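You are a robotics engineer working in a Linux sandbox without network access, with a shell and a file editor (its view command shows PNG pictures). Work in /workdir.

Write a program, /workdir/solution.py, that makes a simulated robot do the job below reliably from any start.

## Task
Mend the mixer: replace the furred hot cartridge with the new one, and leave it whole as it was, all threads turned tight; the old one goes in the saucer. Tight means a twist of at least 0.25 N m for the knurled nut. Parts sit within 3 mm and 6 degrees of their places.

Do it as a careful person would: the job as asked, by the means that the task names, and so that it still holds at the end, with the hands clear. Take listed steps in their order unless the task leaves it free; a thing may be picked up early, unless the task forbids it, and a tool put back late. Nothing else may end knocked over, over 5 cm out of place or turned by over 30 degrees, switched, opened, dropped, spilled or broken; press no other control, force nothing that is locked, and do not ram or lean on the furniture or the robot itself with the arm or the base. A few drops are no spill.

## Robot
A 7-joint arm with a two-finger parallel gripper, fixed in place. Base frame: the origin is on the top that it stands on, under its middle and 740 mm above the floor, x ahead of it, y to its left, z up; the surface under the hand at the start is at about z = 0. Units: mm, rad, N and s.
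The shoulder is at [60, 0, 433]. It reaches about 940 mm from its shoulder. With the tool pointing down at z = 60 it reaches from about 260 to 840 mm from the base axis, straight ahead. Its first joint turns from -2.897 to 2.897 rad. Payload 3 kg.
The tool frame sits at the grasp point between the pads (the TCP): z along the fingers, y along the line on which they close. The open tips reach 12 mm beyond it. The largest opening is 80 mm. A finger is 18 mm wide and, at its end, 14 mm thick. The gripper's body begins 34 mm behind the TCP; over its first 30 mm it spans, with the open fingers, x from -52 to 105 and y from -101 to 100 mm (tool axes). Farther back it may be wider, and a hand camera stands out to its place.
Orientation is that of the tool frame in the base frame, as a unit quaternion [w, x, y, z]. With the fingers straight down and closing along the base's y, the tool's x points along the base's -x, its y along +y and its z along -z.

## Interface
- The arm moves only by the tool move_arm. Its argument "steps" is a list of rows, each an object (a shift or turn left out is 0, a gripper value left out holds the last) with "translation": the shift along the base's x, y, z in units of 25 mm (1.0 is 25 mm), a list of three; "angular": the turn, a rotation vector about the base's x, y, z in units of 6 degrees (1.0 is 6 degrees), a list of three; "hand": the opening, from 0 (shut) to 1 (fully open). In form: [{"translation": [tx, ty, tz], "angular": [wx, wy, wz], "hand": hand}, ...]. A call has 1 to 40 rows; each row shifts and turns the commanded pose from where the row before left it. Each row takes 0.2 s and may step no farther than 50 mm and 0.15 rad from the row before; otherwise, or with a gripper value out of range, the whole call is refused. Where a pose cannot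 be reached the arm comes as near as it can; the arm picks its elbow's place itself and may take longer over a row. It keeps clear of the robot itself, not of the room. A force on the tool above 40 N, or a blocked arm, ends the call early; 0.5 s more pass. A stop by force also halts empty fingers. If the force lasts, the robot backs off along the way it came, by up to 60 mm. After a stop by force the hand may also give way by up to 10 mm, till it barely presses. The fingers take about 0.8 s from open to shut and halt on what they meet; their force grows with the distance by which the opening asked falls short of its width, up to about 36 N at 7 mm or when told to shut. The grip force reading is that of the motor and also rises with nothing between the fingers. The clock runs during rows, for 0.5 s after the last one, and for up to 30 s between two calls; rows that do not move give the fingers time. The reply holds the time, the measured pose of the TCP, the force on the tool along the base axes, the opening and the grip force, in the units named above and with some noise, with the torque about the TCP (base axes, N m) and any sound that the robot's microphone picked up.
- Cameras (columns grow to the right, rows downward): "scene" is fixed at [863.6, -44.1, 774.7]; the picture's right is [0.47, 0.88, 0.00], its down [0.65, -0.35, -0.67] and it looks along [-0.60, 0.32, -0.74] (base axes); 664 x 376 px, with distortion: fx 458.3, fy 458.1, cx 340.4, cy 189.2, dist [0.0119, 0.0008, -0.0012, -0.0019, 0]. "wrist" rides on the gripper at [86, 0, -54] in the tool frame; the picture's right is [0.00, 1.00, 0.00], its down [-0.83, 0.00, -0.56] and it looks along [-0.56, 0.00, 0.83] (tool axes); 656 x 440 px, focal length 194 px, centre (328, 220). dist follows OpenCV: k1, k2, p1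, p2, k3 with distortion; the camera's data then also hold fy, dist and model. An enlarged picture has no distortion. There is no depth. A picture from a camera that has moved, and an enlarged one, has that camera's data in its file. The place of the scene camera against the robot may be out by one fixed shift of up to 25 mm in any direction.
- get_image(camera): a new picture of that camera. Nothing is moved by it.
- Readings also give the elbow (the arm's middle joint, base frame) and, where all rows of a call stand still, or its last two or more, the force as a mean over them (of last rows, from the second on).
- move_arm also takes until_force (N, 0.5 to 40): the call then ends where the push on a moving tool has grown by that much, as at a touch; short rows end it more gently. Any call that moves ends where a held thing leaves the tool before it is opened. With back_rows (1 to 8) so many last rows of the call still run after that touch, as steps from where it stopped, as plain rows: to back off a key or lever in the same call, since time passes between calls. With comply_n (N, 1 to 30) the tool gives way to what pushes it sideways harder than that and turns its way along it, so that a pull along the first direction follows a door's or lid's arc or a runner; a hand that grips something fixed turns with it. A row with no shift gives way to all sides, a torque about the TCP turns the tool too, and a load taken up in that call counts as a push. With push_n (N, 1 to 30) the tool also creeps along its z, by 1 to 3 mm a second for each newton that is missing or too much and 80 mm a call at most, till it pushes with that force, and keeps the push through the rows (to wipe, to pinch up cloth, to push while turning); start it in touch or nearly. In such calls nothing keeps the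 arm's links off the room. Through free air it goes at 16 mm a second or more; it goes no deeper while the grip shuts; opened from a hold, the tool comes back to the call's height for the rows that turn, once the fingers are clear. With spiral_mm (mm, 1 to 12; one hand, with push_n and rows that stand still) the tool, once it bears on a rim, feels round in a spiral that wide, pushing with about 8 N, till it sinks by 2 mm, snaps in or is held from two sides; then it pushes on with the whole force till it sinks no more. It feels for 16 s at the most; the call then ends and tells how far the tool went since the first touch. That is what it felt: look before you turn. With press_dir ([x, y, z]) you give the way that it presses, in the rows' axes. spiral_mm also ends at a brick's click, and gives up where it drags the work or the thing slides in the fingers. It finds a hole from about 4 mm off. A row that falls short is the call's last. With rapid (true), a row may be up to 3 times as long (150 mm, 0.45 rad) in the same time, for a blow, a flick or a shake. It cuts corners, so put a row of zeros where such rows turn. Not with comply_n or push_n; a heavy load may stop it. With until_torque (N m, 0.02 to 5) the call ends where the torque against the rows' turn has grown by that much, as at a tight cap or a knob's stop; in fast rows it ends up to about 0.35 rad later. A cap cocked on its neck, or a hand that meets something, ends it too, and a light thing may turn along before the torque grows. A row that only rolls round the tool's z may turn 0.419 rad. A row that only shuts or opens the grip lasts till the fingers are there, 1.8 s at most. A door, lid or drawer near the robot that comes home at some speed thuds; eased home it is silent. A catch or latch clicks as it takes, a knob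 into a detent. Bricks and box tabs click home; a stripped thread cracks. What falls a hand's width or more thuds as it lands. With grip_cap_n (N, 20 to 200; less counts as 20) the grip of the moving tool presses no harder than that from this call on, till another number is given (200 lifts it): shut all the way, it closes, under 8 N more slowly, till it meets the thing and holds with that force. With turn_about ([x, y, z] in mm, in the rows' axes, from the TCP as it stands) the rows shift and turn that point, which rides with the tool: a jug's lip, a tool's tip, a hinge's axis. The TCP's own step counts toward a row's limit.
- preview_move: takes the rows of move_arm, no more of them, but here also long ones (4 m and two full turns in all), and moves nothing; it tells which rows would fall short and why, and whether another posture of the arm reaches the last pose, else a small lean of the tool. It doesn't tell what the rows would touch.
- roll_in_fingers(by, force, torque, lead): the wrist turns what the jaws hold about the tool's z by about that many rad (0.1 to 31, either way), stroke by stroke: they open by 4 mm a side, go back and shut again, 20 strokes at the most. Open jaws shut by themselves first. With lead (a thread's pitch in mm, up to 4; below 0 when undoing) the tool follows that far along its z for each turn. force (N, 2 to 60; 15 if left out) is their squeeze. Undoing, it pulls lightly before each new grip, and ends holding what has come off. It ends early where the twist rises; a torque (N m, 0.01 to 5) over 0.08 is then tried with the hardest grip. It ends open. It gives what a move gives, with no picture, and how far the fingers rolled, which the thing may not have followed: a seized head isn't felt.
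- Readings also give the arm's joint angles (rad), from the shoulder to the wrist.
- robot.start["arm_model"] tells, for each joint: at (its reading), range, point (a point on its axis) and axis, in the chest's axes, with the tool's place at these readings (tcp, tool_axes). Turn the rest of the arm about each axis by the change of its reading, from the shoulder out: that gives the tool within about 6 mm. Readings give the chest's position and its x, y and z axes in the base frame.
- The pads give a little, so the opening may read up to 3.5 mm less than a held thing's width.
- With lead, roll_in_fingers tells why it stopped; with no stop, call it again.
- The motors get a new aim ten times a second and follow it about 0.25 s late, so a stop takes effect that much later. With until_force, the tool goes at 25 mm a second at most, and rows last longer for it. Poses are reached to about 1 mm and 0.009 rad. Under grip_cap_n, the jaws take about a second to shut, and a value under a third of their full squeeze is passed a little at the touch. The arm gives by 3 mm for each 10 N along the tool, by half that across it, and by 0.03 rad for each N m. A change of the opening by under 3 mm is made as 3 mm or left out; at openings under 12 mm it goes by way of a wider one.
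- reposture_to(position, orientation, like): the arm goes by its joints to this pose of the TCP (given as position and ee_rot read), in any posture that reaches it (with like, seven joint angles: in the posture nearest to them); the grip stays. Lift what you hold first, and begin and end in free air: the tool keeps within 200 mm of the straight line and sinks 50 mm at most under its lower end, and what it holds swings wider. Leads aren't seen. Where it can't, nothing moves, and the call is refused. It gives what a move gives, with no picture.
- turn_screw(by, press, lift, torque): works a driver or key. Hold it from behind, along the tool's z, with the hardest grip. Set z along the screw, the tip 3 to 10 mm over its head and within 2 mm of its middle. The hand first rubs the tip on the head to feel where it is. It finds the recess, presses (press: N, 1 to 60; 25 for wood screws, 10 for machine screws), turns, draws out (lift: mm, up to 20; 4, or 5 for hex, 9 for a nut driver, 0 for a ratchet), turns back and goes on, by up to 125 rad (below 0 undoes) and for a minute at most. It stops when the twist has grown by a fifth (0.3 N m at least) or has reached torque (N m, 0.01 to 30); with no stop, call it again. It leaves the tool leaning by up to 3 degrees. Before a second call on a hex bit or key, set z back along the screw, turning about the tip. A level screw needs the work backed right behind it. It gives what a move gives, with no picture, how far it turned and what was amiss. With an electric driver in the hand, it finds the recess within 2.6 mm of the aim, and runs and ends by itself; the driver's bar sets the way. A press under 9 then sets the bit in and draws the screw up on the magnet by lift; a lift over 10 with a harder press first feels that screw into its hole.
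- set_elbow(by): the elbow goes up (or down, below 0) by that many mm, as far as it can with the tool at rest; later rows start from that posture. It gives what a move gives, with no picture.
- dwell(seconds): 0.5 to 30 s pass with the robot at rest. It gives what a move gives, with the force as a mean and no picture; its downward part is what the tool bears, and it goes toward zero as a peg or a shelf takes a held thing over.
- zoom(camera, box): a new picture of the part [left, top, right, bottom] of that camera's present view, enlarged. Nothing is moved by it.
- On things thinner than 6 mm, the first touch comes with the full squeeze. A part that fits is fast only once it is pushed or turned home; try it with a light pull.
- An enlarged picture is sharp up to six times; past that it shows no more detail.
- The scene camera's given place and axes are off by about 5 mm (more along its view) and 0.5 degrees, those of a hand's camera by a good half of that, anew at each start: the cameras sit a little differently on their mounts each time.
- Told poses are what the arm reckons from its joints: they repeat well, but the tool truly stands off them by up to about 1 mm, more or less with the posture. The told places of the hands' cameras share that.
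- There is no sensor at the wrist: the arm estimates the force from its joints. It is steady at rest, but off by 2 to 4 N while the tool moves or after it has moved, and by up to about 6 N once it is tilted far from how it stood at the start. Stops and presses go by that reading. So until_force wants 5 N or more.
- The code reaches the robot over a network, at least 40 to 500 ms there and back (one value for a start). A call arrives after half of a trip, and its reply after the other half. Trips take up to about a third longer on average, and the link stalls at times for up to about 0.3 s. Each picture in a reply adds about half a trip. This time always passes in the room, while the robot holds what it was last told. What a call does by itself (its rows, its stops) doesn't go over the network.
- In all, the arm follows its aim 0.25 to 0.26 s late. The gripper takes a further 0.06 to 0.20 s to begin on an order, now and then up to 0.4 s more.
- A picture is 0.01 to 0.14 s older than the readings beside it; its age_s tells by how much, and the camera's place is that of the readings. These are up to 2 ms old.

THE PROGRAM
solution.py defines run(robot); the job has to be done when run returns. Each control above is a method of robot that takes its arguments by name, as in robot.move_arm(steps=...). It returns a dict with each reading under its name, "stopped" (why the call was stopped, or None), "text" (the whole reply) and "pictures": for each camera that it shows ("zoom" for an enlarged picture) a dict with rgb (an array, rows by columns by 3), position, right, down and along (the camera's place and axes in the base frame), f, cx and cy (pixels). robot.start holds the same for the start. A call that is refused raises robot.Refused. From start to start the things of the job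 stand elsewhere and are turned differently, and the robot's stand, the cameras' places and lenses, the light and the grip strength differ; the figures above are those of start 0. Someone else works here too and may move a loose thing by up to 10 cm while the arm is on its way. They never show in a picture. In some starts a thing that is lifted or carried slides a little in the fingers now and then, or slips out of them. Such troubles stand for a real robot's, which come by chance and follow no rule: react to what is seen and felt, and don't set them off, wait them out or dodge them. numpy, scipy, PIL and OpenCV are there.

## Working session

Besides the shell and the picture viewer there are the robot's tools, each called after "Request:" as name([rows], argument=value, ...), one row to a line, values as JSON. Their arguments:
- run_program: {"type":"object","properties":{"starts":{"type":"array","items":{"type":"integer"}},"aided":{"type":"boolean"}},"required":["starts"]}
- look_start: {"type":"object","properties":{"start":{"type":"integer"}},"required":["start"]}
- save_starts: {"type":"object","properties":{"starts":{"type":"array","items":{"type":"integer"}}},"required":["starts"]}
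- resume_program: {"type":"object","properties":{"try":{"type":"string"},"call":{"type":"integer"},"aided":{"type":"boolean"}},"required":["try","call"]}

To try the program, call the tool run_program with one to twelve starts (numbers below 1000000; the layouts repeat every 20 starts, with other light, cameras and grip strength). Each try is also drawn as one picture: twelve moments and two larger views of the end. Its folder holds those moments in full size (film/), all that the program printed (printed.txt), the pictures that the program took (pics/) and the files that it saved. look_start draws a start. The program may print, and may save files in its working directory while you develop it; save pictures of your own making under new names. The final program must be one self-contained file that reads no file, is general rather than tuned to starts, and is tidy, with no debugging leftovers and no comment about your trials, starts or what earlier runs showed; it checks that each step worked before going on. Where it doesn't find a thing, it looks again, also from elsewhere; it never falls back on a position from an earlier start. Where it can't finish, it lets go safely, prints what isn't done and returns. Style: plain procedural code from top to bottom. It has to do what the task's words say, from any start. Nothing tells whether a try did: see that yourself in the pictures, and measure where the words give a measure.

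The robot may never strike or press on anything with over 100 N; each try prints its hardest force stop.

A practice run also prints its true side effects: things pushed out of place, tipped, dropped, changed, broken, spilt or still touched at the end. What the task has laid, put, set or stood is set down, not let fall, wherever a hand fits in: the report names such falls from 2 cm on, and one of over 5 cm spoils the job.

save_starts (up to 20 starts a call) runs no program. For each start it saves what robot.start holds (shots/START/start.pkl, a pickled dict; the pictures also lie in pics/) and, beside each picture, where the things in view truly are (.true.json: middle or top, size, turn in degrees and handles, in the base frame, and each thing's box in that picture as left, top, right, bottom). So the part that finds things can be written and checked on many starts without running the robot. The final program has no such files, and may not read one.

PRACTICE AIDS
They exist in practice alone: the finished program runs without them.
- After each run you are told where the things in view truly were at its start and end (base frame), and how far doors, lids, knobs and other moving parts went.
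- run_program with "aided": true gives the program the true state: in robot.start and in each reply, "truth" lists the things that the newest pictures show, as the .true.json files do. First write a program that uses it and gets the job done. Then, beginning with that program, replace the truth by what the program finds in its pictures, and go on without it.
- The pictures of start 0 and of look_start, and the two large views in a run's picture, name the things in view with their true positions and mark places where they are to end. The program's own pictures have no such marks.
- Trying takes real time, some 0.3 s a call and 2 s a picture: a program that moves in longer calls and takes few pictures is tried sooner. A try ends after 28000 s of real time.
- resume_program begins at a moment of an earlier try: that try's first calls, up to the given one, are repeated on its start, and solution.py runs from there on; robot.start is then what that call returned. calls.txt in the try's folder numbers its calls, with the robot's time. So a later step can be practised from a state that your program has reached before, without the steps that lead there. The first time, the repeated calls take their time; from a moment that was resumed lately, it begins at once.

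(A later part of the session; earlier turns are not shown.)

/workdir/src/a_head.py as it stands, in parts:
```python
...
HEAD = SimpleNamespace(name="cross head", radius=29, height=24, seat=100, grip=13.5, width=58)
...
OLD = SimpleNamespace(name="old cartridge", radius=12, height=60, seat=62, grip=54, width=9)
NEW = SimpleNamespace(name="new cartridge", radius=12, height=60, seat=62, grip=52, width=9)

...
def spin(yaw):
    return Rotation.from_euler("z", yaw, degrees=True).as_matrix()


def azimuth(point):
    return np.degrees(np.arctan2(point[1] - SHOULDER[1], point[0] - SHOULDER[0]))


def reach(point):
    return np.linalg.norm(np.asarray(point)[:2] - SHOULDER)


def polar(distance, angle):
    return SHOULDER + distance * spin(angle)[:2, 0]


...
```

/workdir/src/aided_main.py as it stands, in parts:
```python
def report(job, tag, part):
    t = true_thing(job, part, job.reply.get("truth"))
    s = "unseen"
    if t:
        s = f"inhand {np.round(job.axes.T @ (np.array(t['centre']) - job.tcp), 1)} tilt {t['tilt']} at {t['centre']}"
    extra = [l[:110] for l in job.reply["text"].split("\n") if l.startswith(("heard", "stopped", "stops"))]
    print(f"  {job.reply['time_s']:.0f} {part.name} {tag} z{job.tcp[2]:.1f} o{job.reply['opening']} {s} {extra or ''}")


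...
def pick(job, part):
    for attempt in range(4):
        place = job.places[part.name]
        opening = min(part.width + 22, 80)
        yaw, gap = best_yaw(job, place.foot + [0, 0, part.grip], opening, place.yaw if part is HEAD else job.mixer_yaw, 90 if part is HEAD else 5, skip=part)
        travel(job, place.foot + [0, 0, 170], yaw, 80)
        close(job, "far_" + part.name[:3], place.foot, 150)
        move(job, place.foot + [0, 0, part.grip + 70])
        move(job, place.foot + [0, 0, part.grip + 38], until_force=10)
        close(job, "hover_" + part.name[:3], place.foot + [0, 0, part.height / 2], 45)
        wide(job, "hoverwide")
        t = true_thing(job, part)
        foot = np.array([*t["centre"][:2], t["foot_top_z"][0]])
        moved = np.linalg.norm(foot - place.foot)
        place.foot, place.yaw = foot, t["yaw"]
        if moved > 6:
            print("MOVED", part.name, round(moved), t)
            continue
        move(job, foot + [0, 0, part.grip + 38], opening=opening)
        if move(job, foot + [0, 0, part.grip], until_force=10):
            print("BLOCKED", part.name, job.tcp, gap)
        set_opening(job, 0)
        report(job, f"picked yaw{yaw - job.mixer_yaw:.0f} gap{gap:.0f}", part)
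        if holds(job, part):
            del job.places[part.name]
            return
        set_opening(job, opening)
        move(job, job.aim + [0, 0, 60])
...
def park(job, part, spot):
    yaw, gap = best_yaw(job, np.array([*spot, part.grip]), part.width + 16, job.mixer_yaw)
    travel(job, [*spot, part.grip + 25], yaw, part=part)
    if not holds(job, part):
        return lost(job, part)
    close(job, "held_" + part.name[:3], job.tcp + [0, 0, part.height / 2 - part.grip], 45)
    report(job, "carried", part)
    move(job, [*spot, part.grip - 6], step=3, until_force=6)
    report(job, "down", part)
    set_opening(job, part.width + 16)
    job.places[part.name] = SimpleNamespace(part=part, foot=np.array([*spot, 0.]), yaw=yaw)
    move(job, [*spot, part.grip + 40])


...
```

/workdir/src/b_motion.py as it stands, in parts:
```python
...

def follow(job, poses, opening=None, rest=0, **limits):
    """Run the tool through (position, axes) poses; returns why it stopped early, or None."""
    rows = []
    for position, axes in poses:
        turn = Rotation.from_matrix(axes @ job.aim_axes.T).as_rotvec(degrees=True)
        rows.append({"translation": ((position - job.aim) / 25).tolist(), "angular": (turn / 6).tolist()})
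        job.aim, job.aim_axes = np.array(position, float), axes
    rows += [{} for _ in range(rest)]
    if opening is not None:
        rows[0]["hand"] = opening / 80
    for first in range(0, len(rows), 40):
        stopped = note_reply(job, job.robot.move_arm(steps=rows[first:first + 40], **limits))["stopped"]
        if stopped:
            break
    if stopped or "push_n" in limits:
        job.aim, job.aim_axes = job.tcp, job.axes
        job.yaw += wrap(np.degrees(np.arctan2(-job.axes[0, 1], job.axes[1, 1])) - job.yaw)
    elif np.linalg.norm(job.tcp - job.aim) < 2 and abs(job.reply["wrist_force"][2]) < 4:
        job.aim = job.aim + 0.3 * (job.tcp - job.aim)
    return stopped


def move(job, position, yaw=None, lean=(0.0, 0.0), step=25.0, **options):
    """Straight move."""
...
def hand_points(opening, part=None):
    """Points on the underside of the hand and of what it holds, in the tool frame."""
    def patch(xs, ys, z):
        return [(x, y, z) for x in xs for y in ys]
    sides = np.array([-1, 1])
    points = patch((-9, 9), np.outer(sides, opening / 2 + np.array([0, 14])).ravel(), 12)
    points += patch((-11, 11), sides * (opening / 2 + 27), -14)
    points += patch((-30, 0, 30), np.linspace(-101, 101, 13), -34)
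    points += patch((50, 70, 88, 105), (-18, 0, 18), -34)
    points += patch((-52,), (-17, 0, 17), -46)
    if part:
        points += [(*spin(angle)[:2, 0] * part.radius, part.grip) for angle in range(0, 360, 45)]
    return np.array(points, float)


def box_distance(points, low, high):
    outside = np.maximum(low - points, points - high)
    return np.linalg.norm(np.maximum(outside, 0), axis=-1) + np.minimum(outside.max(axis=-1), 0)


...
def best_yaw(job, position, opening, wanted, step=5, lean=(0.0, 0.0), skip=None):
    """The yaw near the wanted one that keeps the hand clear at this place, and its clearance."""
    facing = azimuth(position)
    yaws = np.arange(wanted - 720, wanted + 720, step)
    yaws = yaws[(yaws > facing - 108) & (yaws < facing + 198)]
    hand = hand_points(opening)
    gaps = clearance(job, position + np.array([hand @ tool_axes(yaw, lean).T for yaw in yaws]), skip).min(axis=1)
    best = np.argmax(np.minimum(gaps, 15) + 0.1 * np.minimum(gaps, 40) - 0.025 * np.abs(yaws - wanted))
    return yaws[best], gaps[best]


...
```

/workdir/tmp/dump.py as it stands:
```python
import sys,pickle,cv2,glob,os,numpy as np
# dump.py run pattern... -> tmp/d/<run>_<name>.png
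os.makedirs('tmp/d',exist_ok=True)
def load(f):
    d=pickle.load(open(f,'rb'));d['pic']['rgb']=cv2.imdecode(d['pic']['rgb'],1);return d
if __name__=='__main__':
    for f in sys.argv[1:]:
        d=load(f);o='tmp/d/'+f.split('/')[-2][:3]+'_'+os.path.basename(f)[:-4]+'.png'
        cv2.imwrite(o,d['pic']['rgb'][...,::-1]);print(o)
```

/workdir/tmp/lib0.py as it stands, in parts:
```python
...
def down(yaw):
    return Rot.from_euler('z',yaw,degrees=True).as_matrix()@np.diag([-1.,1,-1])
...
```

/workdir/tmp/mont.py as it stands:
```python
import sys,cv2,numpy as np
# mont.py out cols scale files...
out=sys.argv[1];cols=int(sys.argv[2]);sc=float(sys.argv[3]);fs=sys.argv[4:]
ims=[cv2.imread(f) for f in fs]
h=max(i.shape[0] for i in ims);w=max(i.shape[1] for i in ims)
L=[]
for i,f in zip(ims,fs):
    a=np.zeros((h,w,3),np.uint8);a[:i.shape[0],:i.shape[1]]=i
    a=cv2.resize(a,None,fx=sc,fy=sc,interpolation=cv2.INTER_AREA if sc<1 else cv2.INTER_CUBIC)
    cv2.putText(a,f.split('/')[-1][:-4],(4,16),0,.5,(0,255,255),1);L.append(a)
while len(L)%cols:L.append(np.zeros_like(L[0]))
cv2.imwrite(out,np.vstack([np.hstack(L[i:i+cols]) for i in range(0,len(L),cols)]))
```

View /workdir/tmp/m.png

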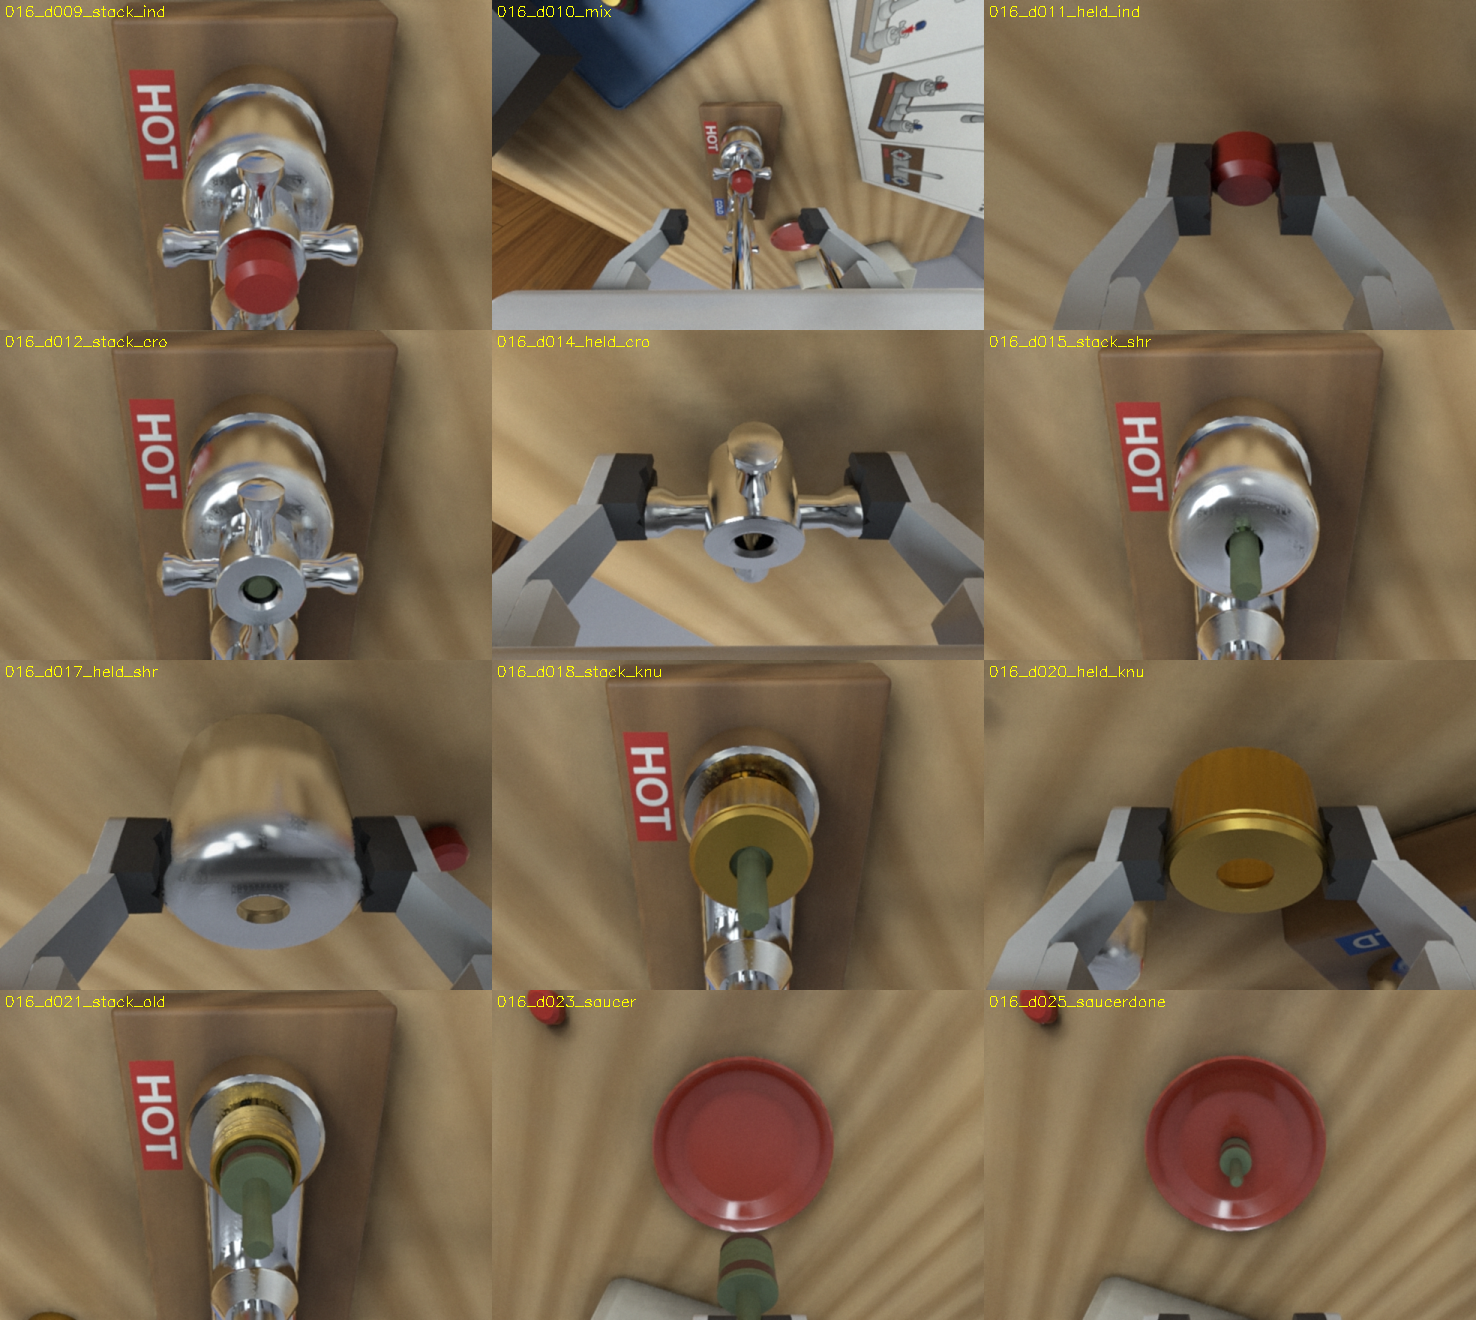

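```bash
cd /workdir && python - <<'E'
import re
p='src/b_motion.py';s=open(p).read()
s=s.replace('''def follow(job, poses, opening=None, rest=0, **limits):
    """Run the tool through (position, axes) poses; returns why it stopped early, or None."""
    rows = []
    for position, axes in poses:
''','''def unfolded(position):
    """The nearest place outward at which the arm can fold tightly enough with the fingers down."""
    least = 88 + np.sqrt(max(233 ** 2 - (position[2] - 226) ** 2, 0))
    return np.array([*polar(max(reach(position), least), azimuth(position)), position[2]])


def follow(job, poses, opening=None, rest=0, **limits):
    """Run the tool through (position, axes) poses; returns why it stopped early, or None."""
    rows = []
    for position, axes in poses:
        position = unfolded(position)
''')
s=s.replace("job.aim, job.aim_axes = np.array(position, float), axes\n","job.aim, job.aim_axes = position, axes\n")
s=s.replace('''            break
    if stopped or "push_n" in limits:''','''            break
    if not stopped and "out of reach" in job.reply["text"] and np.linalg.norm(job.tcp - job.aim) > 3:
        stopped = "out of reach"
    if stopped or "push_n" in limits:''')
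s=s.replace("points += patch((50, 70, 88, 105), (-18, 0, 18), -34)","points += patch((50, 70, 88, 105), (-18, 0, 18), -44)")
open(p,'w').write(s)
p='src/a_head.py';s=open(p).read()
s=s.replace("seat=62, grip=52,","seat=62, grip=56,")
open(p,'w').write(s)
E
cat > tmp/chk.py <<'E'
import json,pickle
exec(open('src/a_head.py').read());exec(open('src/b_motion.py').read())
for s in range(20):
    T={}
    for c in('scene','wrist'):
        j=json.load(open(f'shots/{s}/pics/000_{c}.true.json'))
        for t in (j if isinstance(j,list) else j.get('things',j)):T[t['name']]=t
    if 'new cartridge' not in T:print(s,'unseen');continue
    m=T['spare mixer tap']
    job=SimpleNamespace(hot=np.array(m['centre'][:2])+spin(m['yaw'])[:2,:2]@[-75,-23.7],mixer_yaw=m['yaw'],saucer=None,room=None,places={},stack_top=80)
    p=np.array([*T['new cartridge']['centre'][:2],60.])
    y,g=best_yaw(job,p,31,azimuth(p))
    print(s,p[:2],round(reach(p)),round(azimuth(p)),'yaw',round(y),'gap',round(g),'plate',round(float(box_distance(p[:2],np.array([-195,-140]),np.array([153,207])))),np.round(unfolded(p)-p))
E
python tmp/chk.py; grep -n "joint" runs/016_start0/calls.txt | head -3; head -5 runs/016_start0/calls.txt
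```

```text
0 [113. 259.] 264 78 yaw 78 gap 4 plate 52 [0. 0. 0.]
1 [-33. 358.] 370 105 yaw 105 gap 45 plate 151 [-0.  0.  0.]
2 [229. 246.] 298 56 yaw 76 gap 27 plate 85 [ 0. -0.  0.]
3 [253. 243.] 310 52 yaw 67 gap 42 plate 106 [-0.  0.  0.]
4 [-85. 336.] 366 113 yaw 133 gap 38 plate 129 [0. 0. 0.]
5 [190. 283.] 311 65 yaw 100 gap 28 plate 85 [0. 0. 0.]
6 [252. 258.] 322 53 yaw 68 gap 44 plate 111 [-0.  0.  0.]
7 unseen
8 [281. 315.] 385 55 yaw 55 gap 62 plate 167 [0. 0. 0.]
9 unseen
10 [-13. 347.] 355 102 yaw 122 gap 41 plate 140 [-0.  0.  0.]
11 [313.  16.] 254 4 yaw 4 gap 54 plate 160 [0. 0. 0.]
12 [253. 271.] 333 55 yaw 70 gap 46 plate 119 [-0.  0.  0.]
13 [ -7. 366.] 372 100 yaw 100 gap 52 plate 159 [ 0. -0.  0.]
14 [228. 245.] 297 56 yaw 76 gap 26 plate 84 [-0.  0.  0.]
15 [ 94. 305.] 307 84 yaw 249 gap 40 plate 98 [-0.  0.  0.]
16 [289. 251.] 340 48 yaw 48 gap 52 plate 143 [0. 0. 0.]
17 [210. 279.] 317 62 yaw 92 gap 39 plate 92 [0. 0. 0.]
18 [ 79. 317.] 318 87 yaw 47 gap 19 plate 110 [0. 0. 0.]
19 [118. 270.] 276 78 yaw 268 gap 10 plate 63 [0. 0. 0.]
1 2.6 s move_arm
2 2.8 s get_image
3 3.0 s get_image
4 6.2 s move_arm
5 6.3 s get_image
```

```bash
cd /workdir && python - <<'E'
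p='src/b_motion.py';s=open(p).read()
s=s.replace("yaws = yaws[(yaws > facing - 108) & (yaws < facing + 198)]","yaws = yaws[np.abs(yaws - facing) < 108]")
open(p,'w').write(s)
p='src/aided_main.py';s=open(p).read()
s=s.replace("place.yaw if part is HEAD else job.mixer_yaw, 90 if part is HEAD else 5, skip=part)","place.yaw if part is HEAD else azimuth(place.foot), 90 if part is HEAD else 5, skip=part)")
s=s.replace("yaw, gap = best_yaw(job, np.array([*spot, part.grip]), part.width + 16, job.mixer_yaw)","yaw, gap = best_yaw(job, np.array([*spot, part.grip]), part.width + 16, azimuth(spot))")
s=s.replace("        move(job, place.foot + [0, 0, part.grip + 70])\n","        move(job, place.foot + [0, 0, min(170, part.grip + 70)])\n")
s=s.replace("if move(job, foot + [0, 0, part.grip], until_force=10):","if move(job, foot + [0, 0, part.grip], step=10, until_force=10):")
s=s.replace("""o{job.reply['opening']} {s}""","""o{job.reply['opening']} q3 {job.reply['joint angles'][2]:.1f} {s}""")
s=s.replace("extra = [l[:110]","extra = [l[:40]")
open(p,'w').write(s)
E
python tmp/chk.py | awk '{printf "%s ",$0; if(NR%2==0)print ""}'; python -c "
import pickle;d=pickle.load(open('/workdir/shots/0/start.pkl','rb'));print(d.keys())"
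cat src/a_head.py src/b_motion.py src/aided_vision.py src/aided_main.py > solution.py
```

```text
0 [113. 259.] 264 78 yaw 78 gap 4 plate 52 [0. 0. 0.] 1 [-33. 358.] 370 105 yaw 105 gap 45 plate 151 [-0.  0.  0.] 
2 [229. 246.] 298 56 yaw 76 gap 27 plate 85 [ 0. -0.  0.] 3 [253. 243.] 310 52 yaw 67 gap 42 plate 106 [-0.  0.  0.] 
4 [-85. 336.] 366 113 yaw 133 gap 38 plate 129 [0. 0. 0.] 5 [190. 283.] 311 65 yaw 100 gap 28 plate 85 [0. 0. 0.] 
6 [252. 258.] 322 53 yaw 68 gap 44 plate 111 [-0.  0.  0.] 7 unseen 
8 [281. 315.] 385 55 yaw 55 gap 62 plate 167 [0. 0. 0.] 9 unseen 
10 [-13. 347.] 355 102 yaw 122 gap 41 plate 140 [-0.  0.  0.] 11 [313.  16.] 254 4 yaw 4 gap 54 plate 160 [0. 0. 0.] 
12 [253. 271.] 333 55 yaw 70 gap 46 plate 119 [-0.  0.  0.] 13 [ -7. 366.] 372 100 yaw 100 gap 52 plate 159 [ 0. -0.  0.] 
14 [228. 245.] 297 56 yaw 76 gap 26 plate 84 [-0.  0.  0.] 15 [ 94. 305.] 307 84 yaw 49 gap 7 plate 98 [-0.  0.  0.] 
16 [289. 251.] 340 48 yaw 48 gap 52 plate 143 [0. 0. 0.] 17 [210. 279.] 317 62 yaw 92 gap 39 plate 92 [0. 0. 0.] 
18 [ 79. 317.] 318 87 yaw 47 gap 19 plate 110 [0. 0. 0.] 19 [118. 270.] 276 78 yaw 78 gap 4 plate 63 [0. 0. 0.] 
dict_keys(['stopped', 'text', 'time_s', 'position', 'ee_rot', 'wrist_force', 'ft_torque', 'opening', 'gripper_force', 'joint angles', 'elbow', 'chest position', 'chest axes', 'pictures', 'arm_model'])
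```

Request:
run_program(starts=[0,8,19,7], aided=true)

```text
start 0: the program ran to its end; ended at 604 s after 314 calls; force stops 0; side effects: none; picture: runs/019_start0/film.png
truly, at the start (base frame, mm): spare mixer tap middle [376.0, 273.0, 124.0], turned -30.0 degrees; new cartridge middle [113.0, 259.0, 34.0], turned 0.0 degrees; chrome shroud middle [299.0, 290.0, 79.0], turned -30.0 degrees; cross head middle [299.0, 290.0, 112.0], turned -30.0 degrees; chrome shroud middle [429.0, 215.0, 79.0], turned -30.0 degrees; cross head middle [429.0, 215.0, 112.0], turned -30.0 degrees; hot index button middle [299.0, 290.0, 129.0], turned -30.0 degrees; cold index button middle [429.0, 215.0, 129.0], turned -30.0 degrees; mixer scrap top [622.0, 277.0, 5.0], turned -2.0 degrees; saucer middle [622.0, 277.0, 12.0], turned -2.0 degrees
truly, at the end (base frame, mm): spare mixer tap middle [375.0, 273.0, 124.0], turned -29.0 degrees; chrome shroud middle [298.0, 288.0, 79.0], turned -35.0 degrees; cross head middle [298.0, 288.0, 112.0], turned -29.0 degrees; chrome shroud middle [428.0, 215.0, 79.0], turned -29.0 degrees; cross head middle [428.0, 215.0, 112.0], turned -29.0 degrees; hot index button middle [298.0, 289.0, 129.0], turned -27.0 degrees; cold index button middle [428.0, 215.0, 129.0], turned -29.0 degrees; furred hot cartridge middle [621.0, 277.0, 35.0], turned 26.0 degrees; mixer scrap top [622.0, 277.0, 5.0], turned -2.0 degrees; mixer tap leaflet middle [302.0, 542.0, 133.0], turned 2.0 degrees; blue parts tray middle [63.0, 279.0, 5.0], turned 0.0 degrees; saucer middle [622.0, 277.0, 12.0], turned -2.0 degrees
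8.0, 289.0, 92.0] 
  345 knurled nut picked yaw66 gap28 z21.7 o39.6 q3 0.2 inhand [-0.5 -0.1  9.7] tilt 0 at [379.0, 90.0, 12.0] 
  346 knurled nut raised z46.5 o39.6 q3 0.2 inhand [-0.6  0.2  9.5] tilt 0 at [379.0, 91.0, 37.0] 
  352 knurled nut over z155.0 o39.6 q3 0.0 inhand [-1.3 -0.7 10. ] tilt 0 at [299.0, 288.0, 145.0] 
  359 knurled nut in z95.7 o39.2 q3 0.0 inhand [ 0.1 -0.7 10.7] tilt 0 at [298.0, 289.0, 85.0] ['stopped in row 20: the force on the tool']
    torque stop at 1098 [0.12, 0.4, -0.12] [298.3 289.   90.8]
    roll ['fingers rolled: 0.017', 'strokes: 2', 'stopped: the twist at the wrist rose to the torque asked for']
  505 knurled nut tight z90.6 o61.2 q3 -0.0 inhand [ 0.2 -0.6  9.6] tilt 0 at [298.0, 289.0, 81.0] 
  509 knurled nut done z175.4 o80.0 q3 0.0 inhand [-0.3 -0.4 94.4] tilt 0 at [298.0, 289.0, 81.0] 
  523 shroud picked yaw11 gap40 z34.7 o49.2 q3 -0.0 inhand [ 1.  -1.  13.7] tilt 0 at [490.0, 79.0, 21.0] 
  525 shroud raised z59.2 o49.2 q3 -0.1 inhand [ 0.9 -0.1 13.2] tilt 0 at [490.0, 80.0, 46.0] 
  531 shroud over z167.6 o49.2 q3 0.0 inhand [-0.3 -0.8 14.6] tilt 0 at [298.0, 289.0, 153.0] 
  538 shroud in z93.2 o49.2 q3 0.0 inhand [-0.2 -0.6 14.2] tilt 0 at [298.0, 288.0, 79.0] ['stopped in row 25: the force on the tool']
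  542 shroud done z174.9 o80.0 q3 0.0 inhand [-0.6 -0.  95.9] tilt 0 at [298.0, 288.0, 79.0] 
  557 cross head picked yaw26 gap78 z13.3 o57.2 q3 0.4 inhand [-0.4  0.   1.3] tilt 0 at [390.0, -20.0, 12.0] 
  558 cross head raised z38.6 o57.2 q3 0.4 inhand [-0.4 -0.1  1.6] tilt 0 at [390.0, -20.0, 37.0] 
  565 cross head over z147.3 o57.2 q3 -0.1 inhand [-1.2 -0.7  1.3] tilt 0 at [298.0, 287.0, 146.0] 
  569 cross head in z113.9 o57.2 q3 -0.0 inhand [-0.2 -0.7  1.9] tilt 0 at [298.0, 289.0, 112.0] ['stopped in row 10: the force on the tool']
  573 cross head done z174.8 o80.0 q3 -0.2 inhand [ 0.1  0.1 62.8] tilt 0 at [298.0, 288.0, 112.0] 
  587 index button picked yaw77 gap37 z14.6 o17.6 q3 -0.2 inhand [-0.3  0.4  7.6] tilt 0 at [589.0, 120.0, 7.0] 
  588 index button raised z40.3 o17.6 q3 -0.2 inhand [-0.2 -0.2  8.3] tilt 0 at [589.0, 120.0, 32.0] 
  596 index button over z150.9 o17.6 q3 -0.1 inhand [-1.5 -0.8  7.9] tilt 0 at [299.0, 287.0, 143.0] 
  598 index button in z136.8 o17.6 q3 -0.1 inhand [-0.9 -0.2  7.8] tilt 0 at [298.0, 289.0, 129.0] ['heard: snap', 'stopped in row 5: the force on the tool ']
  603 index button done z175.2 o80.0 q3 -0.2 inhand [ 1.1  1.  46.2] tilt 0 at [298.0, 289.0, 129.0]

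start 8: the program ran to its end; ended at 608 s after 314 calls; force stops 0; side effects: mixer hot handle on the floor; mixer hot button on the floor; picture: runs/019_start8/film.png
truly, at the start (base frame, mm): spare mixer tap middle [586.0, 196.0, 124.0], turned -27.0 degrees; new cartridge middle [281.0, 315.0, 34.0], turned 10.0 degrees; chrome shroud middle [508.0, 208.0, 79.0], turned -27.0 degrees; cross head middle [508.0, 208.0, 112.0], turned -27.0 degrees; chrome shroud middle [643.0, 141.0, 79.0], turned -27.0 degrees; cross head middle [643.0, 141.0, 112.0], turned -27.0 degrees; hot index button middle [508.0, 208.0, 129.0], turned -27.0 degrees; cold index button middle [643.0, 141.0, 129.0], turned -27.0 degrees; mixer scrap top [843.0, 350.0, 5.0], turned 26.0 degrees
truly, at the end (base frame, mm): spare mixer tap middle [586.0, 196.0, 124.0], turned -26.0 degrees; new cartridge middle [508.0, 208.0, 92.0], turned -71.0 degrees; chrome shroud middle [509.0, 207.0, 79.0], turned -62.0 degrees; cross head middle [-301.0, -400.0, -728.0], turned -132.0 degrees; chrome shroud middle [642.0, 141.0, 79.0], turned -26.0 degrees; cross head middle [642.0, 141.0, 112.0], turned -26.0 degrees; hot index button middle [-260.0, -389.0, -733.0], turned -18.0 degrees; cold index button middle [642.0, 141.0, 129.0], turned -26.0 degrees; furred hot cartridge middle [818.0, 339.0, 35.0], turned 17.0 degrees; mixer scrap top [843.0, 350.0, 5.0], turned 26.0 degrees
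0, 34.0] 
  330 new cartridge raised z84.8 o8.3 q3 0.1 inhand [ 0.3 -0.  25.8] tilt 0 at [281.0, 315.0, 59.0] 
  335 new cartridge over z147.9 o8.3 q3 0.2 inhand [-0.4  0.3 25.9] tilt 0 at [508.0, 208.0, 122.0] 
  339 new cartridge in z118.3 o8.3 q3 0.1 inhand [ 0.  -0.4 26.3] tilt 1 at [508.0, 208.0, 92.0] ['stopped in row 9: the force on the tool ']
  343 new cartridge done z174.4 o79.9 q3 0.2 inhand [ 1.   0.5 82.4] tilt 0 at [508.0, 208.0, 92.0] 
  355 knurled nut picked yaw57 gap40 z21.4 o40.3 q3 -0.2 inhand [-0.   0.2  9.4] tilt 0 at [360.0, 180.0, 12.0] 
  356 knurled nut raised z46.3 o40.3 q3 -0.2 inhand [0.3 0.1 9.3] tilt 0 at [360.0, 180.0, 37.0] 
  360 knurled nut over z155.2 o40.3 q3 0.2 inhand [-0.1 -0.3 10.2] tilt 0 at [508.0, 207.0, 145.0] 
  367 knurled nut in z95.0 o40.0 q3 0.2 inhand [-0.4  0.6 10. ] tilt 0 at [508.0, 208.0, 85.0] ['stopped in row 20: the force on the tool']
    torque stop at 1090 [0.27, 0.2, 0.06] [508.1 207.5  89.7]
    roll ['fingers rolled: 0.297', 'strokes: 2', 'stopped: the twist at the wrist rose to the torque asked for']
  512 knurled nut tight z89.5 o61.6 q3 0.2 inhand [0.2 1.1 8.5] tilt 0 at [508.0, 208.0, 81.0] 
  516 knurled nut done z175.1 o79.9 q3 0.2 inhand [ 0.7 -0.1 94.1] tilt 0 at [508.0, 208.0, 81.0] 
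  530 shroud picked yaw18 gap74 z33.6 o49.3 q3 0.0 inhand [-0.1 -0.3 12.6] tilt 0 at [558.0, -66.0, 21.0] 
  532 shroud raised z58.6 o49.3 q3 -0.0 inhand [-0.5 -0.4 12.6] tilt 0 at [558.0, -66.0, 46.0] 
  538 shroud over z167.3 o49.0 q3 0.2 inhand [-0.9  0.2 13.3] tilt 0 at [509.0, 207.0, 154.0] 
  545 shroud in z92.4 o49.0 q3 0.1 inhand [-0.4 -0.8 13.4] tilt 0 at [509.0, 207.0, 79.0] ['stopped in row 25: the force on the tool']
  549 shroud done z174.8 o79.9 q3 0.2 inhand [-1.2  0.5 95.8] tilt 0 at [509.0, 207.0, 79.0] 
MOVED cross head 740 {'name': 'cross head', 'centre': [-301.0, -400.0, -728.0], 'size': [58.0, 58.0, 24.0], 'yaw': -132.0, 'tilt': 0, 'foot_top_z': [-740.0, -716.0]}
BLOCKED cross head [-299.8 -399.2 -266.2] -8.5
  577 cross head picked yaw-106 gap-8 z-266.3 o0.0 q3 -0.0 inhand [2.000e-01 3.000e-01 4.617e+02] tilt 0 at [-301.0, -400.0, -728.0] 
BLOCKED cross head [-299.1 -398.2 -266.6] -8.5
  591 cross head picked yaw-106 gap-8 z-266.7 o0.0 q3 -0.0 inhand [ -0.9   0.5 461.3] tilt 0 at [-301.0, -400.0, -728.0] 
BLOCKED cross head [-299.1 -397.7 -267.3] -8.5
  605 cross head picked yaw-106 gap-8 z-267.4 o0.0 q3 0.0 inhand [ -4.3  -1.5 460.6] tilt 0 at [-301.0, -400.0, -728.0] 
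TROUBLE pick

start 19: the program ran to its end; ended at 559 s after 308 calls; force stops 0; side effects: none; picture: runs/019_start19/film.png
truly, at the start (base frame, mm): spare mixer tap middle [421.0, 199.0, 124.0], turned -15.0 degrees; new cartridge middle [118.0, 270.0, 34.0], turned -4.0 degrees; chrome shroud middle [342.0, 195.0, 79.0], turned -15.0 degrees; cross head middle [342.0, 195.0, 112.0], turned -15.0 degrees; chrome shroud middle [487.0, 156.0, 79.0], turned -15.0 degrees; cross head middle [487.0, 156.0, 112.0], turned -15.0 degrees; hot index button middle [342.0, 195.0, 129.0], turned -15.0 degrees; cold index button middle [487.0, 156.0, 129.0], turned -15.0 degrees; mixer scrap top [658.0, 240.0, 5.0], turned -3.0 degrees; mixer tap leaflet middle [471.0, 509.0, 133.0], turned 11.0 degrees; blue parts tray middle [69.0, 293.0, 5.0], turned -4.0 degrees
truly, at the end (base frame, mm): spare mixer tap middle [420.0, 201.0, 124.0], turned -16.0 degrees; chrome shroud middle [341.0, 199.0, 79.0], turned -11.0 degrees; cross head middle [341.0, 198.0, 112.0], turned -16.0 degrees; chrome shroud middle [485.0, 157.0, 79.0], turned -16.0 degrees; cross head middle [485.0, 157.0, 112.0], turned -16.0 degrees; hot index button middle [341.0, 198.0, 129.0], turned -16.0 degrees; cold index button middle [485.0, 157.0, 129.0], turned -16.0 degrees; furred hot cartridge middle [658.0, 240.0, 35.0], turned 22.0 degrees; mixer scrap top [658.0, 240.0, 5.0], turned -3.0 degrees; mixer tap leaflet middle [471.0, 509.0, 133.0], turned 11.0 degrees; blue parts tray middle [69.0, 293.0, 5.0], turned -4.0 degrees; saucer middle [658.0, 240.0, 12.0], turned -3.0 degrees

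  331 knurled nut in z94.9 o40.3 q3 -0.1 inhand [-0.4 -0.4  9.9] tilt 0 at [342.0, 197.0, 85.0] ['stops so far: 1', 'stopped in row 20: the force on the tool']
    torque stop at 1111 [-0.5, 0.1, 0.14] [341.3 197.9  90.1]
    roll ['fingers rolled: 0.017', 'strokes: 2', 'stopped: the twist at the wrist rose to the torque asked for']
  467 knurled nut tight z89.8 o60.3 q3 -0.0 inhand [0.1 0.5 8.8] tilt 0 at [341.0, 198.0, 81.0] ['stops so far: 1']
  471 knurled nut done z174.9 o80.0 q3 -0.9 inhand [-0.1 -0.5 93.9] tilt 0 at [341.0, 198.0, 81.0] ['stops so far: 1']
  485 shroud picked yaw-28 gap40 z33.5 o49.1 q3 -2.5 inhand [-0.3  0.6 12.5] tilt 0 at [500.0, 10.0, 21.0] ['stops so far: 1']
  486 shroud raised z58.5 o49.1 q3 -2.4 inhand [ 0.2  0.4 12.5] tilt 0 at [500.0, 10.0, 46.0] ['stops so far: 1']
  492 shroud over z168.3 o49.1 q3 -2.2 inhand [ 0.3 -0.1 12.3] tilt 0 at [341.0, 198.0, 156.0] ['stops so far: 1']
  499 shroud in z91.5 o49.1 q3 -2.2 inhand [ 0.2  0.2 12.5] tilt 0 at [341.0, 199.0, 79.0] ['stops so far: 1', 'stopped in row 24: the force on the tool']
  502 shroud done z174.9 o80.0 q3 -1.8 inhand [-0.4 -0.6 95.9] tilt 0 at [341.0, 199.0, 79.0] ['stops so far: 1']
  516 cross head picked yaw4 gap97 z13.1 o57.3 q3 -2.3 inhand [-0.3  0.5  1.1] tilt 0 at [390.0, -70.0, 12.0] ['stops so far: 1']
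  517 cross head raised z38.4 o57.3 q3 -2.2 inhand [0.  0.5 1.4] tilt 0 at [390.0, -70.0, 37.0] ['stops so far: 1']
  523 cross head over z147.1 o57.3 q3 -2.1 inhand [0.5 0.5 1.1] tilt 0 at [341.0, 199.0, 146.0] ['stops so far: 1']
  527 cross head in z113.2 o57.3 q3 -2.2 inhand [0.7 0.  1.2] tilt 0 at [341.0, 198.0, 112.0] ['stops so far: 1', 'stopped in row 11: the force on the tool']
  531 cross head done z174.8 o80.0 q3 -1.9 inhand [-0.6 -2.  62.8] tilt 0 at [341.0, 198.0, 112.0] ['stops so far: 1']
  544 index button picked yaw18 gap25 z15.2 o17.8 q3 -2.3 inhand [0.1 0.9 8.2] tilt 1 at [600.0, 71.0, 7.0] ['stops so far: 1']
  545 index button raised z39.6 o17.8 q3 -2.3 inhand [ 0.2 -0.1  8.6] tilt 1 at [600.0, 70.0, 31.0] ['stops so far: 1']
  552 index button over z150.7 o17.8 q3 -2.1 inhand [ 1.  -0.2  7.7] tilt 1 at [340.0, 199.0, 143.0] ['stops so far: 1']
  554 index button in z137.3 o17.6 q3 -2.2 inhand [1.  0.2 8.3] tilt 0 at [341.0, 198.0, 129.0] ['heard: snap', 'stops so far: 1', 'stopped in row 5: the force on the tool ']
  558 index button done z174.7 o80.0 q3 -1.9 inhand [-0.2 -1.9 45.7] tilt 0 at [341.0, 198.0, 129.0] ['stops so far: 1']

start 7: the program ran to its end; ended at 40 s after 28 calls; force stops 5, the hardest at 40 N; side effects: none; picture: runs/019_start7/film.png
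truly, at the start (base frame, mm): spare mixer tap middle [196.0, 355.0, 124.0], turned 52.0 degrees; chrome shroud middle [169.0, 282.0, 79.0], turned 52.0 degrees; cross head middle [169.0, 282.0, 112.0], turned 52.0 degrees; chrome shroud middle [261.0, 400.0, 79.0], turned 52.0 degrees; cross head middle [261.0, 400.0, 112.0], turned 52.0 degrees; hot index button middle [169.0, 282.0, 129.0], turned 52.0 degrees; cold index button middle [261.0, 400.0, 129.0], turned 52.0 degrees; mixer scrap top [289.0, 618.0, 5.0], turned 21.0 degrees; saucer middle [289.0, 618.0, 12.0], turned 21.0 degrees
truly, at the end (base frame, mm): spare mixer tap middle [196.0, 355.0, 124.0], turned 52.0 degrees; chrome shroud middle [169.0, 282.0, 79.0], turned 52.0 degrees; cross head middle [169.0, 282.0, 112.0], turned 52.0 degrees; chrome shroud middle [261.0, 400.0, 79.0], turned 52.0 degrees; cross head middle [261.0, 400.0, 112.0], turned 52.0 degrees; hot index button middle [169.0, 282.0, 129.0], turned 52.0 degrees; cold index button middle [261.0, 400.0, 129.0], turned 52.0 degrees; mixer scrap top [289.0, 618.0, 5.0], turned 21.0 degrees
spots [[300.0, 230.0], [370.0, 310.0], [360.0, 140.0], [430.0, 220.0]]
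BLOCKED index button [174.4 296.4 188.1]
  26 index button gripped z188.2 o0.0 q3 0.1 inhand [16.  -4.9 58.9] tilt 0 at [169.0, 282.0, 129.0] ['stops so far: 4, the hardest at 40 N']
  29 index button lifted z188.6 o0.0 q3 0.1 inhand [15.7 -5.9 59.3] tilt 0 at [169.0, 282.0, 129.0] ['stops so far: 5, the hardest at 40 N', 'stopped in row 2: the force on the tool ']
  35 index button LOST z42.5 o0.0 q3 -0.0 inhand [195.  185.7 -84. ] tilt 0 at [169.0, 282.0, 129.0] ['stops so far: 5, the hardest at 40 N']
LOST -> {'name': 'hot index button', 'centre': [169.0, 282.0, 129.0], 'size': [19.0, 19.0, 13.0], 'yaw': 52.0, 'tilt': 0, 'foot_top_z': [123.0, 136.0]}
TROUBLE lost
```

```bash
cd /workdir && head -c 2500 runs/019_start19/printed.txt | cut -c1-170; echo ...; grep -n "stops so far" runs/019_start19/printed.txt | head -2 | cut -c1-200; cat runs/019_start7/calls.txt | tr '\n' ';'; grep -n "LOST\|MOVED\|spots\|lean\|miss\|down" runs/019_start8/printed.txt | cut -c1-200
```

```text
spots [[390.0, 40.0], [500.0, 10.0], [390.0, -70.0], [600.0, 70.0]]
  29 index button gripped z137.3 o17.6 q3 -0.1 inhand [0.2 0.1 8.3] tilt 0 at [342.0, 195.0, 129.0] 
  31 index button lifted z147.1 o17.6 q3 -0.1 inhand [-0.3  0.5  8.1] tilt 0 at [343.0, 196.0, 139.0] 
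  37 index button carried z39.7 o17.6 q3 -0.2 inhand [0.  0.2 7.7] tilt 0 at [600.0, 70.0, 32.0] 
  40 index button down z15.0 o17.6 q3 -0.2 inhand [-0.4 -0.2  8. ] tilt 0 at [600.0, 70.0, 7.0] ['stopped in row 11: the force on the tool']
  53 cross head gripped z113.1 o57.3 q3 0.0 inhand [ 0.1 -0.2  1.1] tilt 0 at [342.0, 195.0, 112.0] 
  56 cross head lifted z144.0 o57.3 q3 -0.2 inhand [-0.4  0.6  1. ] tilt 0 at [343.0, 196.0, 143.0] 
  62 cross head carried z38.3 o57.3 q3 -0.3 inhand [ 0.6 -0.4  1.3] tilt 0 at [389.0, -70.0, 37.0] 
  65 cross head down z13.0 o57.3 q3 -0.3 inhand [-0.1  0.   1. ] tilt 0 at [390.0, -70.0, 12.0] ['stopped in row 11: the force on the tool']
  80 shroud gripped z91.7 o49.4 q3 0.1 inhand [ 0.7  0.1 12.7] tilt 0 at [342.0, 196.0, 79.0] 
  84 shroud lifted z164.3 o49.4 q3 -0.4 inhand [-0.2  0.6 13.3] tilt 0 at [343.0, 196.0, 151.0] 
  90 shroud carried z59.9 o49.4 q3 -0.3 inhand [ 0.3 -0.3 12.9] tilt 0 at [500.0, 10.0, 47.0] 
  92 shroud down z33.9 o49.4 q3 -0.2 inhand [ 0.1 -0.3 12.9] tilt 0 at [500.0, 10.0, 21.0] ['stopped in row 11: the force on the tool']
  107 knurled nut gripped z90.0 o40.3 q3 0.0 inhand [ 0.6 -0.1  9. ] tilt 0 at [342.0, 195.0, 81.0] 
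    pull at 966: dz 0.1 df -9.6
    pull at 1043: dz 0.1 df -11.6
    pull at 1120: dz 2.9 df -1.2
  236 knurled nut lifted z151.4 o40.3 q3 -0.3 inhand [1.7 0.4 9.4] tilt 0 at [341.0, 195.0, 142.0] 
  241 knurled nut carried z56.7 o40.3 q3 -0.1 inhand [1.1 0.  9.7] tilt 1 at [395.0, 31.0, 47.0] ['stops so far: 1', 'stopped in row 18: the arm was blocked; ']
  245 knurled nut down z22.0 o40.3 q3 -0.2 inhand [ 2.  -0.3 10. ] tilt 0 at [390.0, 38.0, 12.0] ['stops so far: 1', 'stopped in row 15: the force on the tool']
  257 old cartridge gripped z115.8 o8.2 q3 -0.1 inhand [-1.1  0.6 23.8] tilt 0 at [342.0, 198.0, 92.0] ['stops so far: 1']
  260 old cartridge lifted z142.7 o8.2 q3 -0.3 inhand [-1.3  0.1 23.7] tilt 0 at [342.0, 198.0, 119.0] ['stops so far: 1']
  269 old cartridge lean 0 gap 23 miss [ 0.1  0.1 59.5] z118.5 o8.2 q3 -0.5 inhand [-1.2  0.5 23.5] tilt 0 at [659.0, 241.0, 95.0] ['stops so far: 1']
  274 old cartridge miss [-0.2  0.  -0.1] z58.9 o8.2 q3 -0.4 inhand [-0.2 -0.1 23.9] tilt 0 at [658.0, 2
...
19:  241 knurled nut carried z56.7 o40.3 q3 -0.1 inhand [1.1 0.  9.7] tilt 1 at [395.0, 31.0, 47.0] ['stops so far: 1', 'stopped in row 18: the arm was blocked; ']
20:  245 knurled nut down z22.0 o40.3 q3 -0.2 inhand [ 2.  -0.3 10. ] tilt 0 at [390.0, 38.0, 12.0] ['stops so far: 1', 'stopped in row 15: the force on the tool']
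1 4.0 s move_arm;2 4.1 s get_image;3 4.2 s get_image;4 6.0 s move_arm;5 6.0 s get_image;6 9.8 s move_arm;7 9.9 s zoom;8 10.0 s zoom;9 10.1 s zoom;10 12.5 s move_arm;11 12.6 s zoom;12 16.5 s move_arm;13 16.6 s zoom;14 20.0 s move_arm;15 20.0 s zoom;16 22.0 s move_arm;17 22.0 s zoom;18 22.1 s get_image;19 23.0 s move_arm;20 24.0 s move_arm;21 25.6 s move_arm;22 27.9 s move_arm;23 28.8 s move_arm;24 34.8 s move_arm;25 37.3 s dwell;26 39.5 s move_arm;27 39.5 s get_image;28 39.6 s get_image;1:spots [[360.0, 180.0], [-300.0, -400.0], [-300.0, -400.0], [-300.0, -400.0]]
5:  49 index button down z9.3 o17.6 q3 -0.4 inhand [-0.2 -0.2  9.3] tilt 0 at [-301.0, -400.0, 0.0] 
9:  92 cross head down z7.4 o57.2 q3 -0.4 inhand [-0.1 -0.7  5.4] tilt 0 at [-301.0, -400.0, 2.0] 
12:  122 shroud LOST z303.9 o0.0 q3 -0.1 inhand [ 10.6   8.  282.9] tilt 0 at [558.0, -66.0, 21.0] ['heard: thud', 'stopped in row 17: the held thing left t']
13:LOST -> {'name': 'chrome shroud', 'centre': [558.0, -66.0, 21.0], 'size': [50.0, 50.0, 42.0], 'yaw': -38.0, 'tilt': 0, 'foot_top_z': [0.0, 42.0]}
20:  280 knurled nut down z21.9 o40.0 q3 -0.2 inhand [0.2 0.2 9.9] tilt 0 at [360.0, 180.0, 12.0] ['stopped in row 10: the force on the tool']
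23:  305 old cartridge lean 16 gap 22 miss [-0.6 -0.3 59.7] z119.9 o8.3 q3 0.3 inhand [-0.1  0.3 24.9] tilt 15 at [811.0, 336.0, 96.0] 
24:  310 old cartridge miss [ 0.4 -0.2  0.3] z60.5 o8.3 q3 0.3 inhand [ 0.8  0.6 24.2] tilt 14 at [811.0, 336.0, 37.0] ['stopped in row 22: the force on the tool']
44:MOVED cross head 740 {'name': 'cross head', 'centre': [-301.0, -400.0, -728.0], 'size': [58.0, 58.0, 24.0], 'yaw': -132.0, 'tilt': 0, 'foot_top_z': [-740.0, -716.0]}
```

View /workdir/runs/019_start7/film.png

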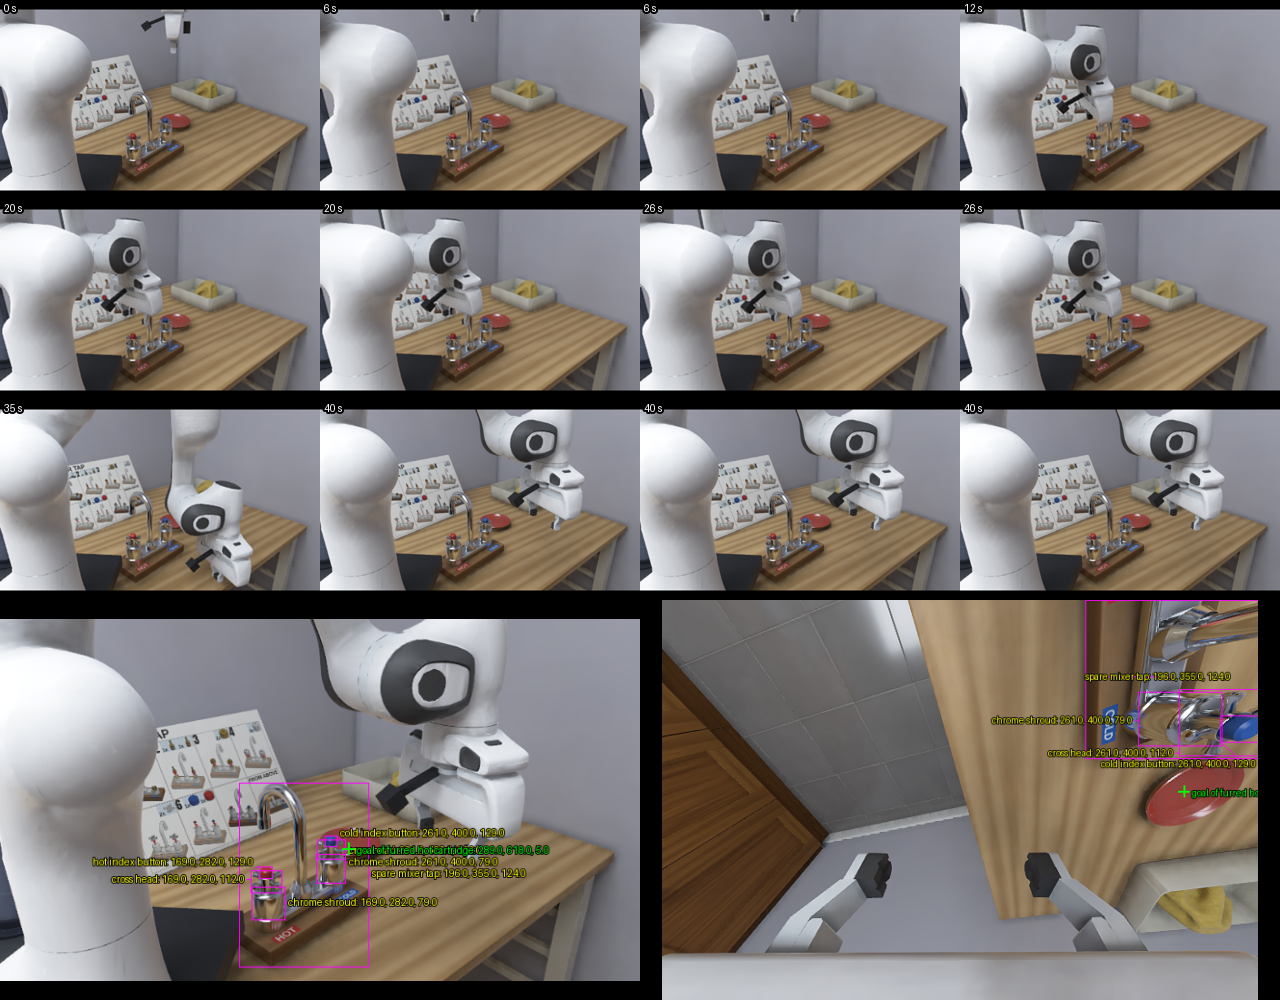

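```bash
cd /workdir && ls runs/019_start19/film; python - <<'E'
import pickle,numpy as np
d=pickle.load(open('shots/0/start.pkl','rb'))
m=d['arm_model'];print(m if not isinstance(m,dict) else {k:v for k,v in m.items()})
E
python tmp/mont.py tmp/m.png 2 .9 $(python tmp/dump.py runs/019_start19/d0{20,21}*.pkl runs/019_start8/d*lost*.pkl)
```

```text
00_0s.png
01_25s.png
02_62s.png
03_84s.png
04_113s.png
05_146s.png
06_196s.png
07_246s.png
08_289s.png
09_363s.png
10_477s.png
11_559s.png
{'at': [0.2693, -0.40177, 0.0267, 2.6241, 0.01466, 0.91804, 0.28693], 'range': [[-2.86234, 2.86234], [-1.72788, 1.72788], [-2.86234, 2.86234], [0.10472, 3.03687], [-2.86234, 2.86234], [-0.57596, 3.12414], [-3.64774, 2.07694]], 'point': [[60.0, 0.0, 0.0], [60.0, 0.0, 0.0], [-59.1, -32.9, 290.9], [13.5, -10.6, 323.1], [354.1, 90.7, 155.8], [354.1, 90.7, 155.8], [438.6, 115.6, 48.9]], 'axis': [[0.0, 0.0, 1.0], [-0.266, 0.964, 0.0], [-0.377, -0.104, 0.9204], [-0.2895, 0.9571, -0.0104], [0.7629, 0.2242, -0.6064], [-0.2811, 0.9597, 0.0012], [0.0008, 0.0015, -1.0]], 'slides': [False, False, False, False, False, False, False], 'tcp': [438.7, 115.7, -51.1], 'tool_axes': [[-1.0, 0.002, -0.0008], [0.002, 1.0, 0.0015], [0.0008, 0.0015, -1.0]]}
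```

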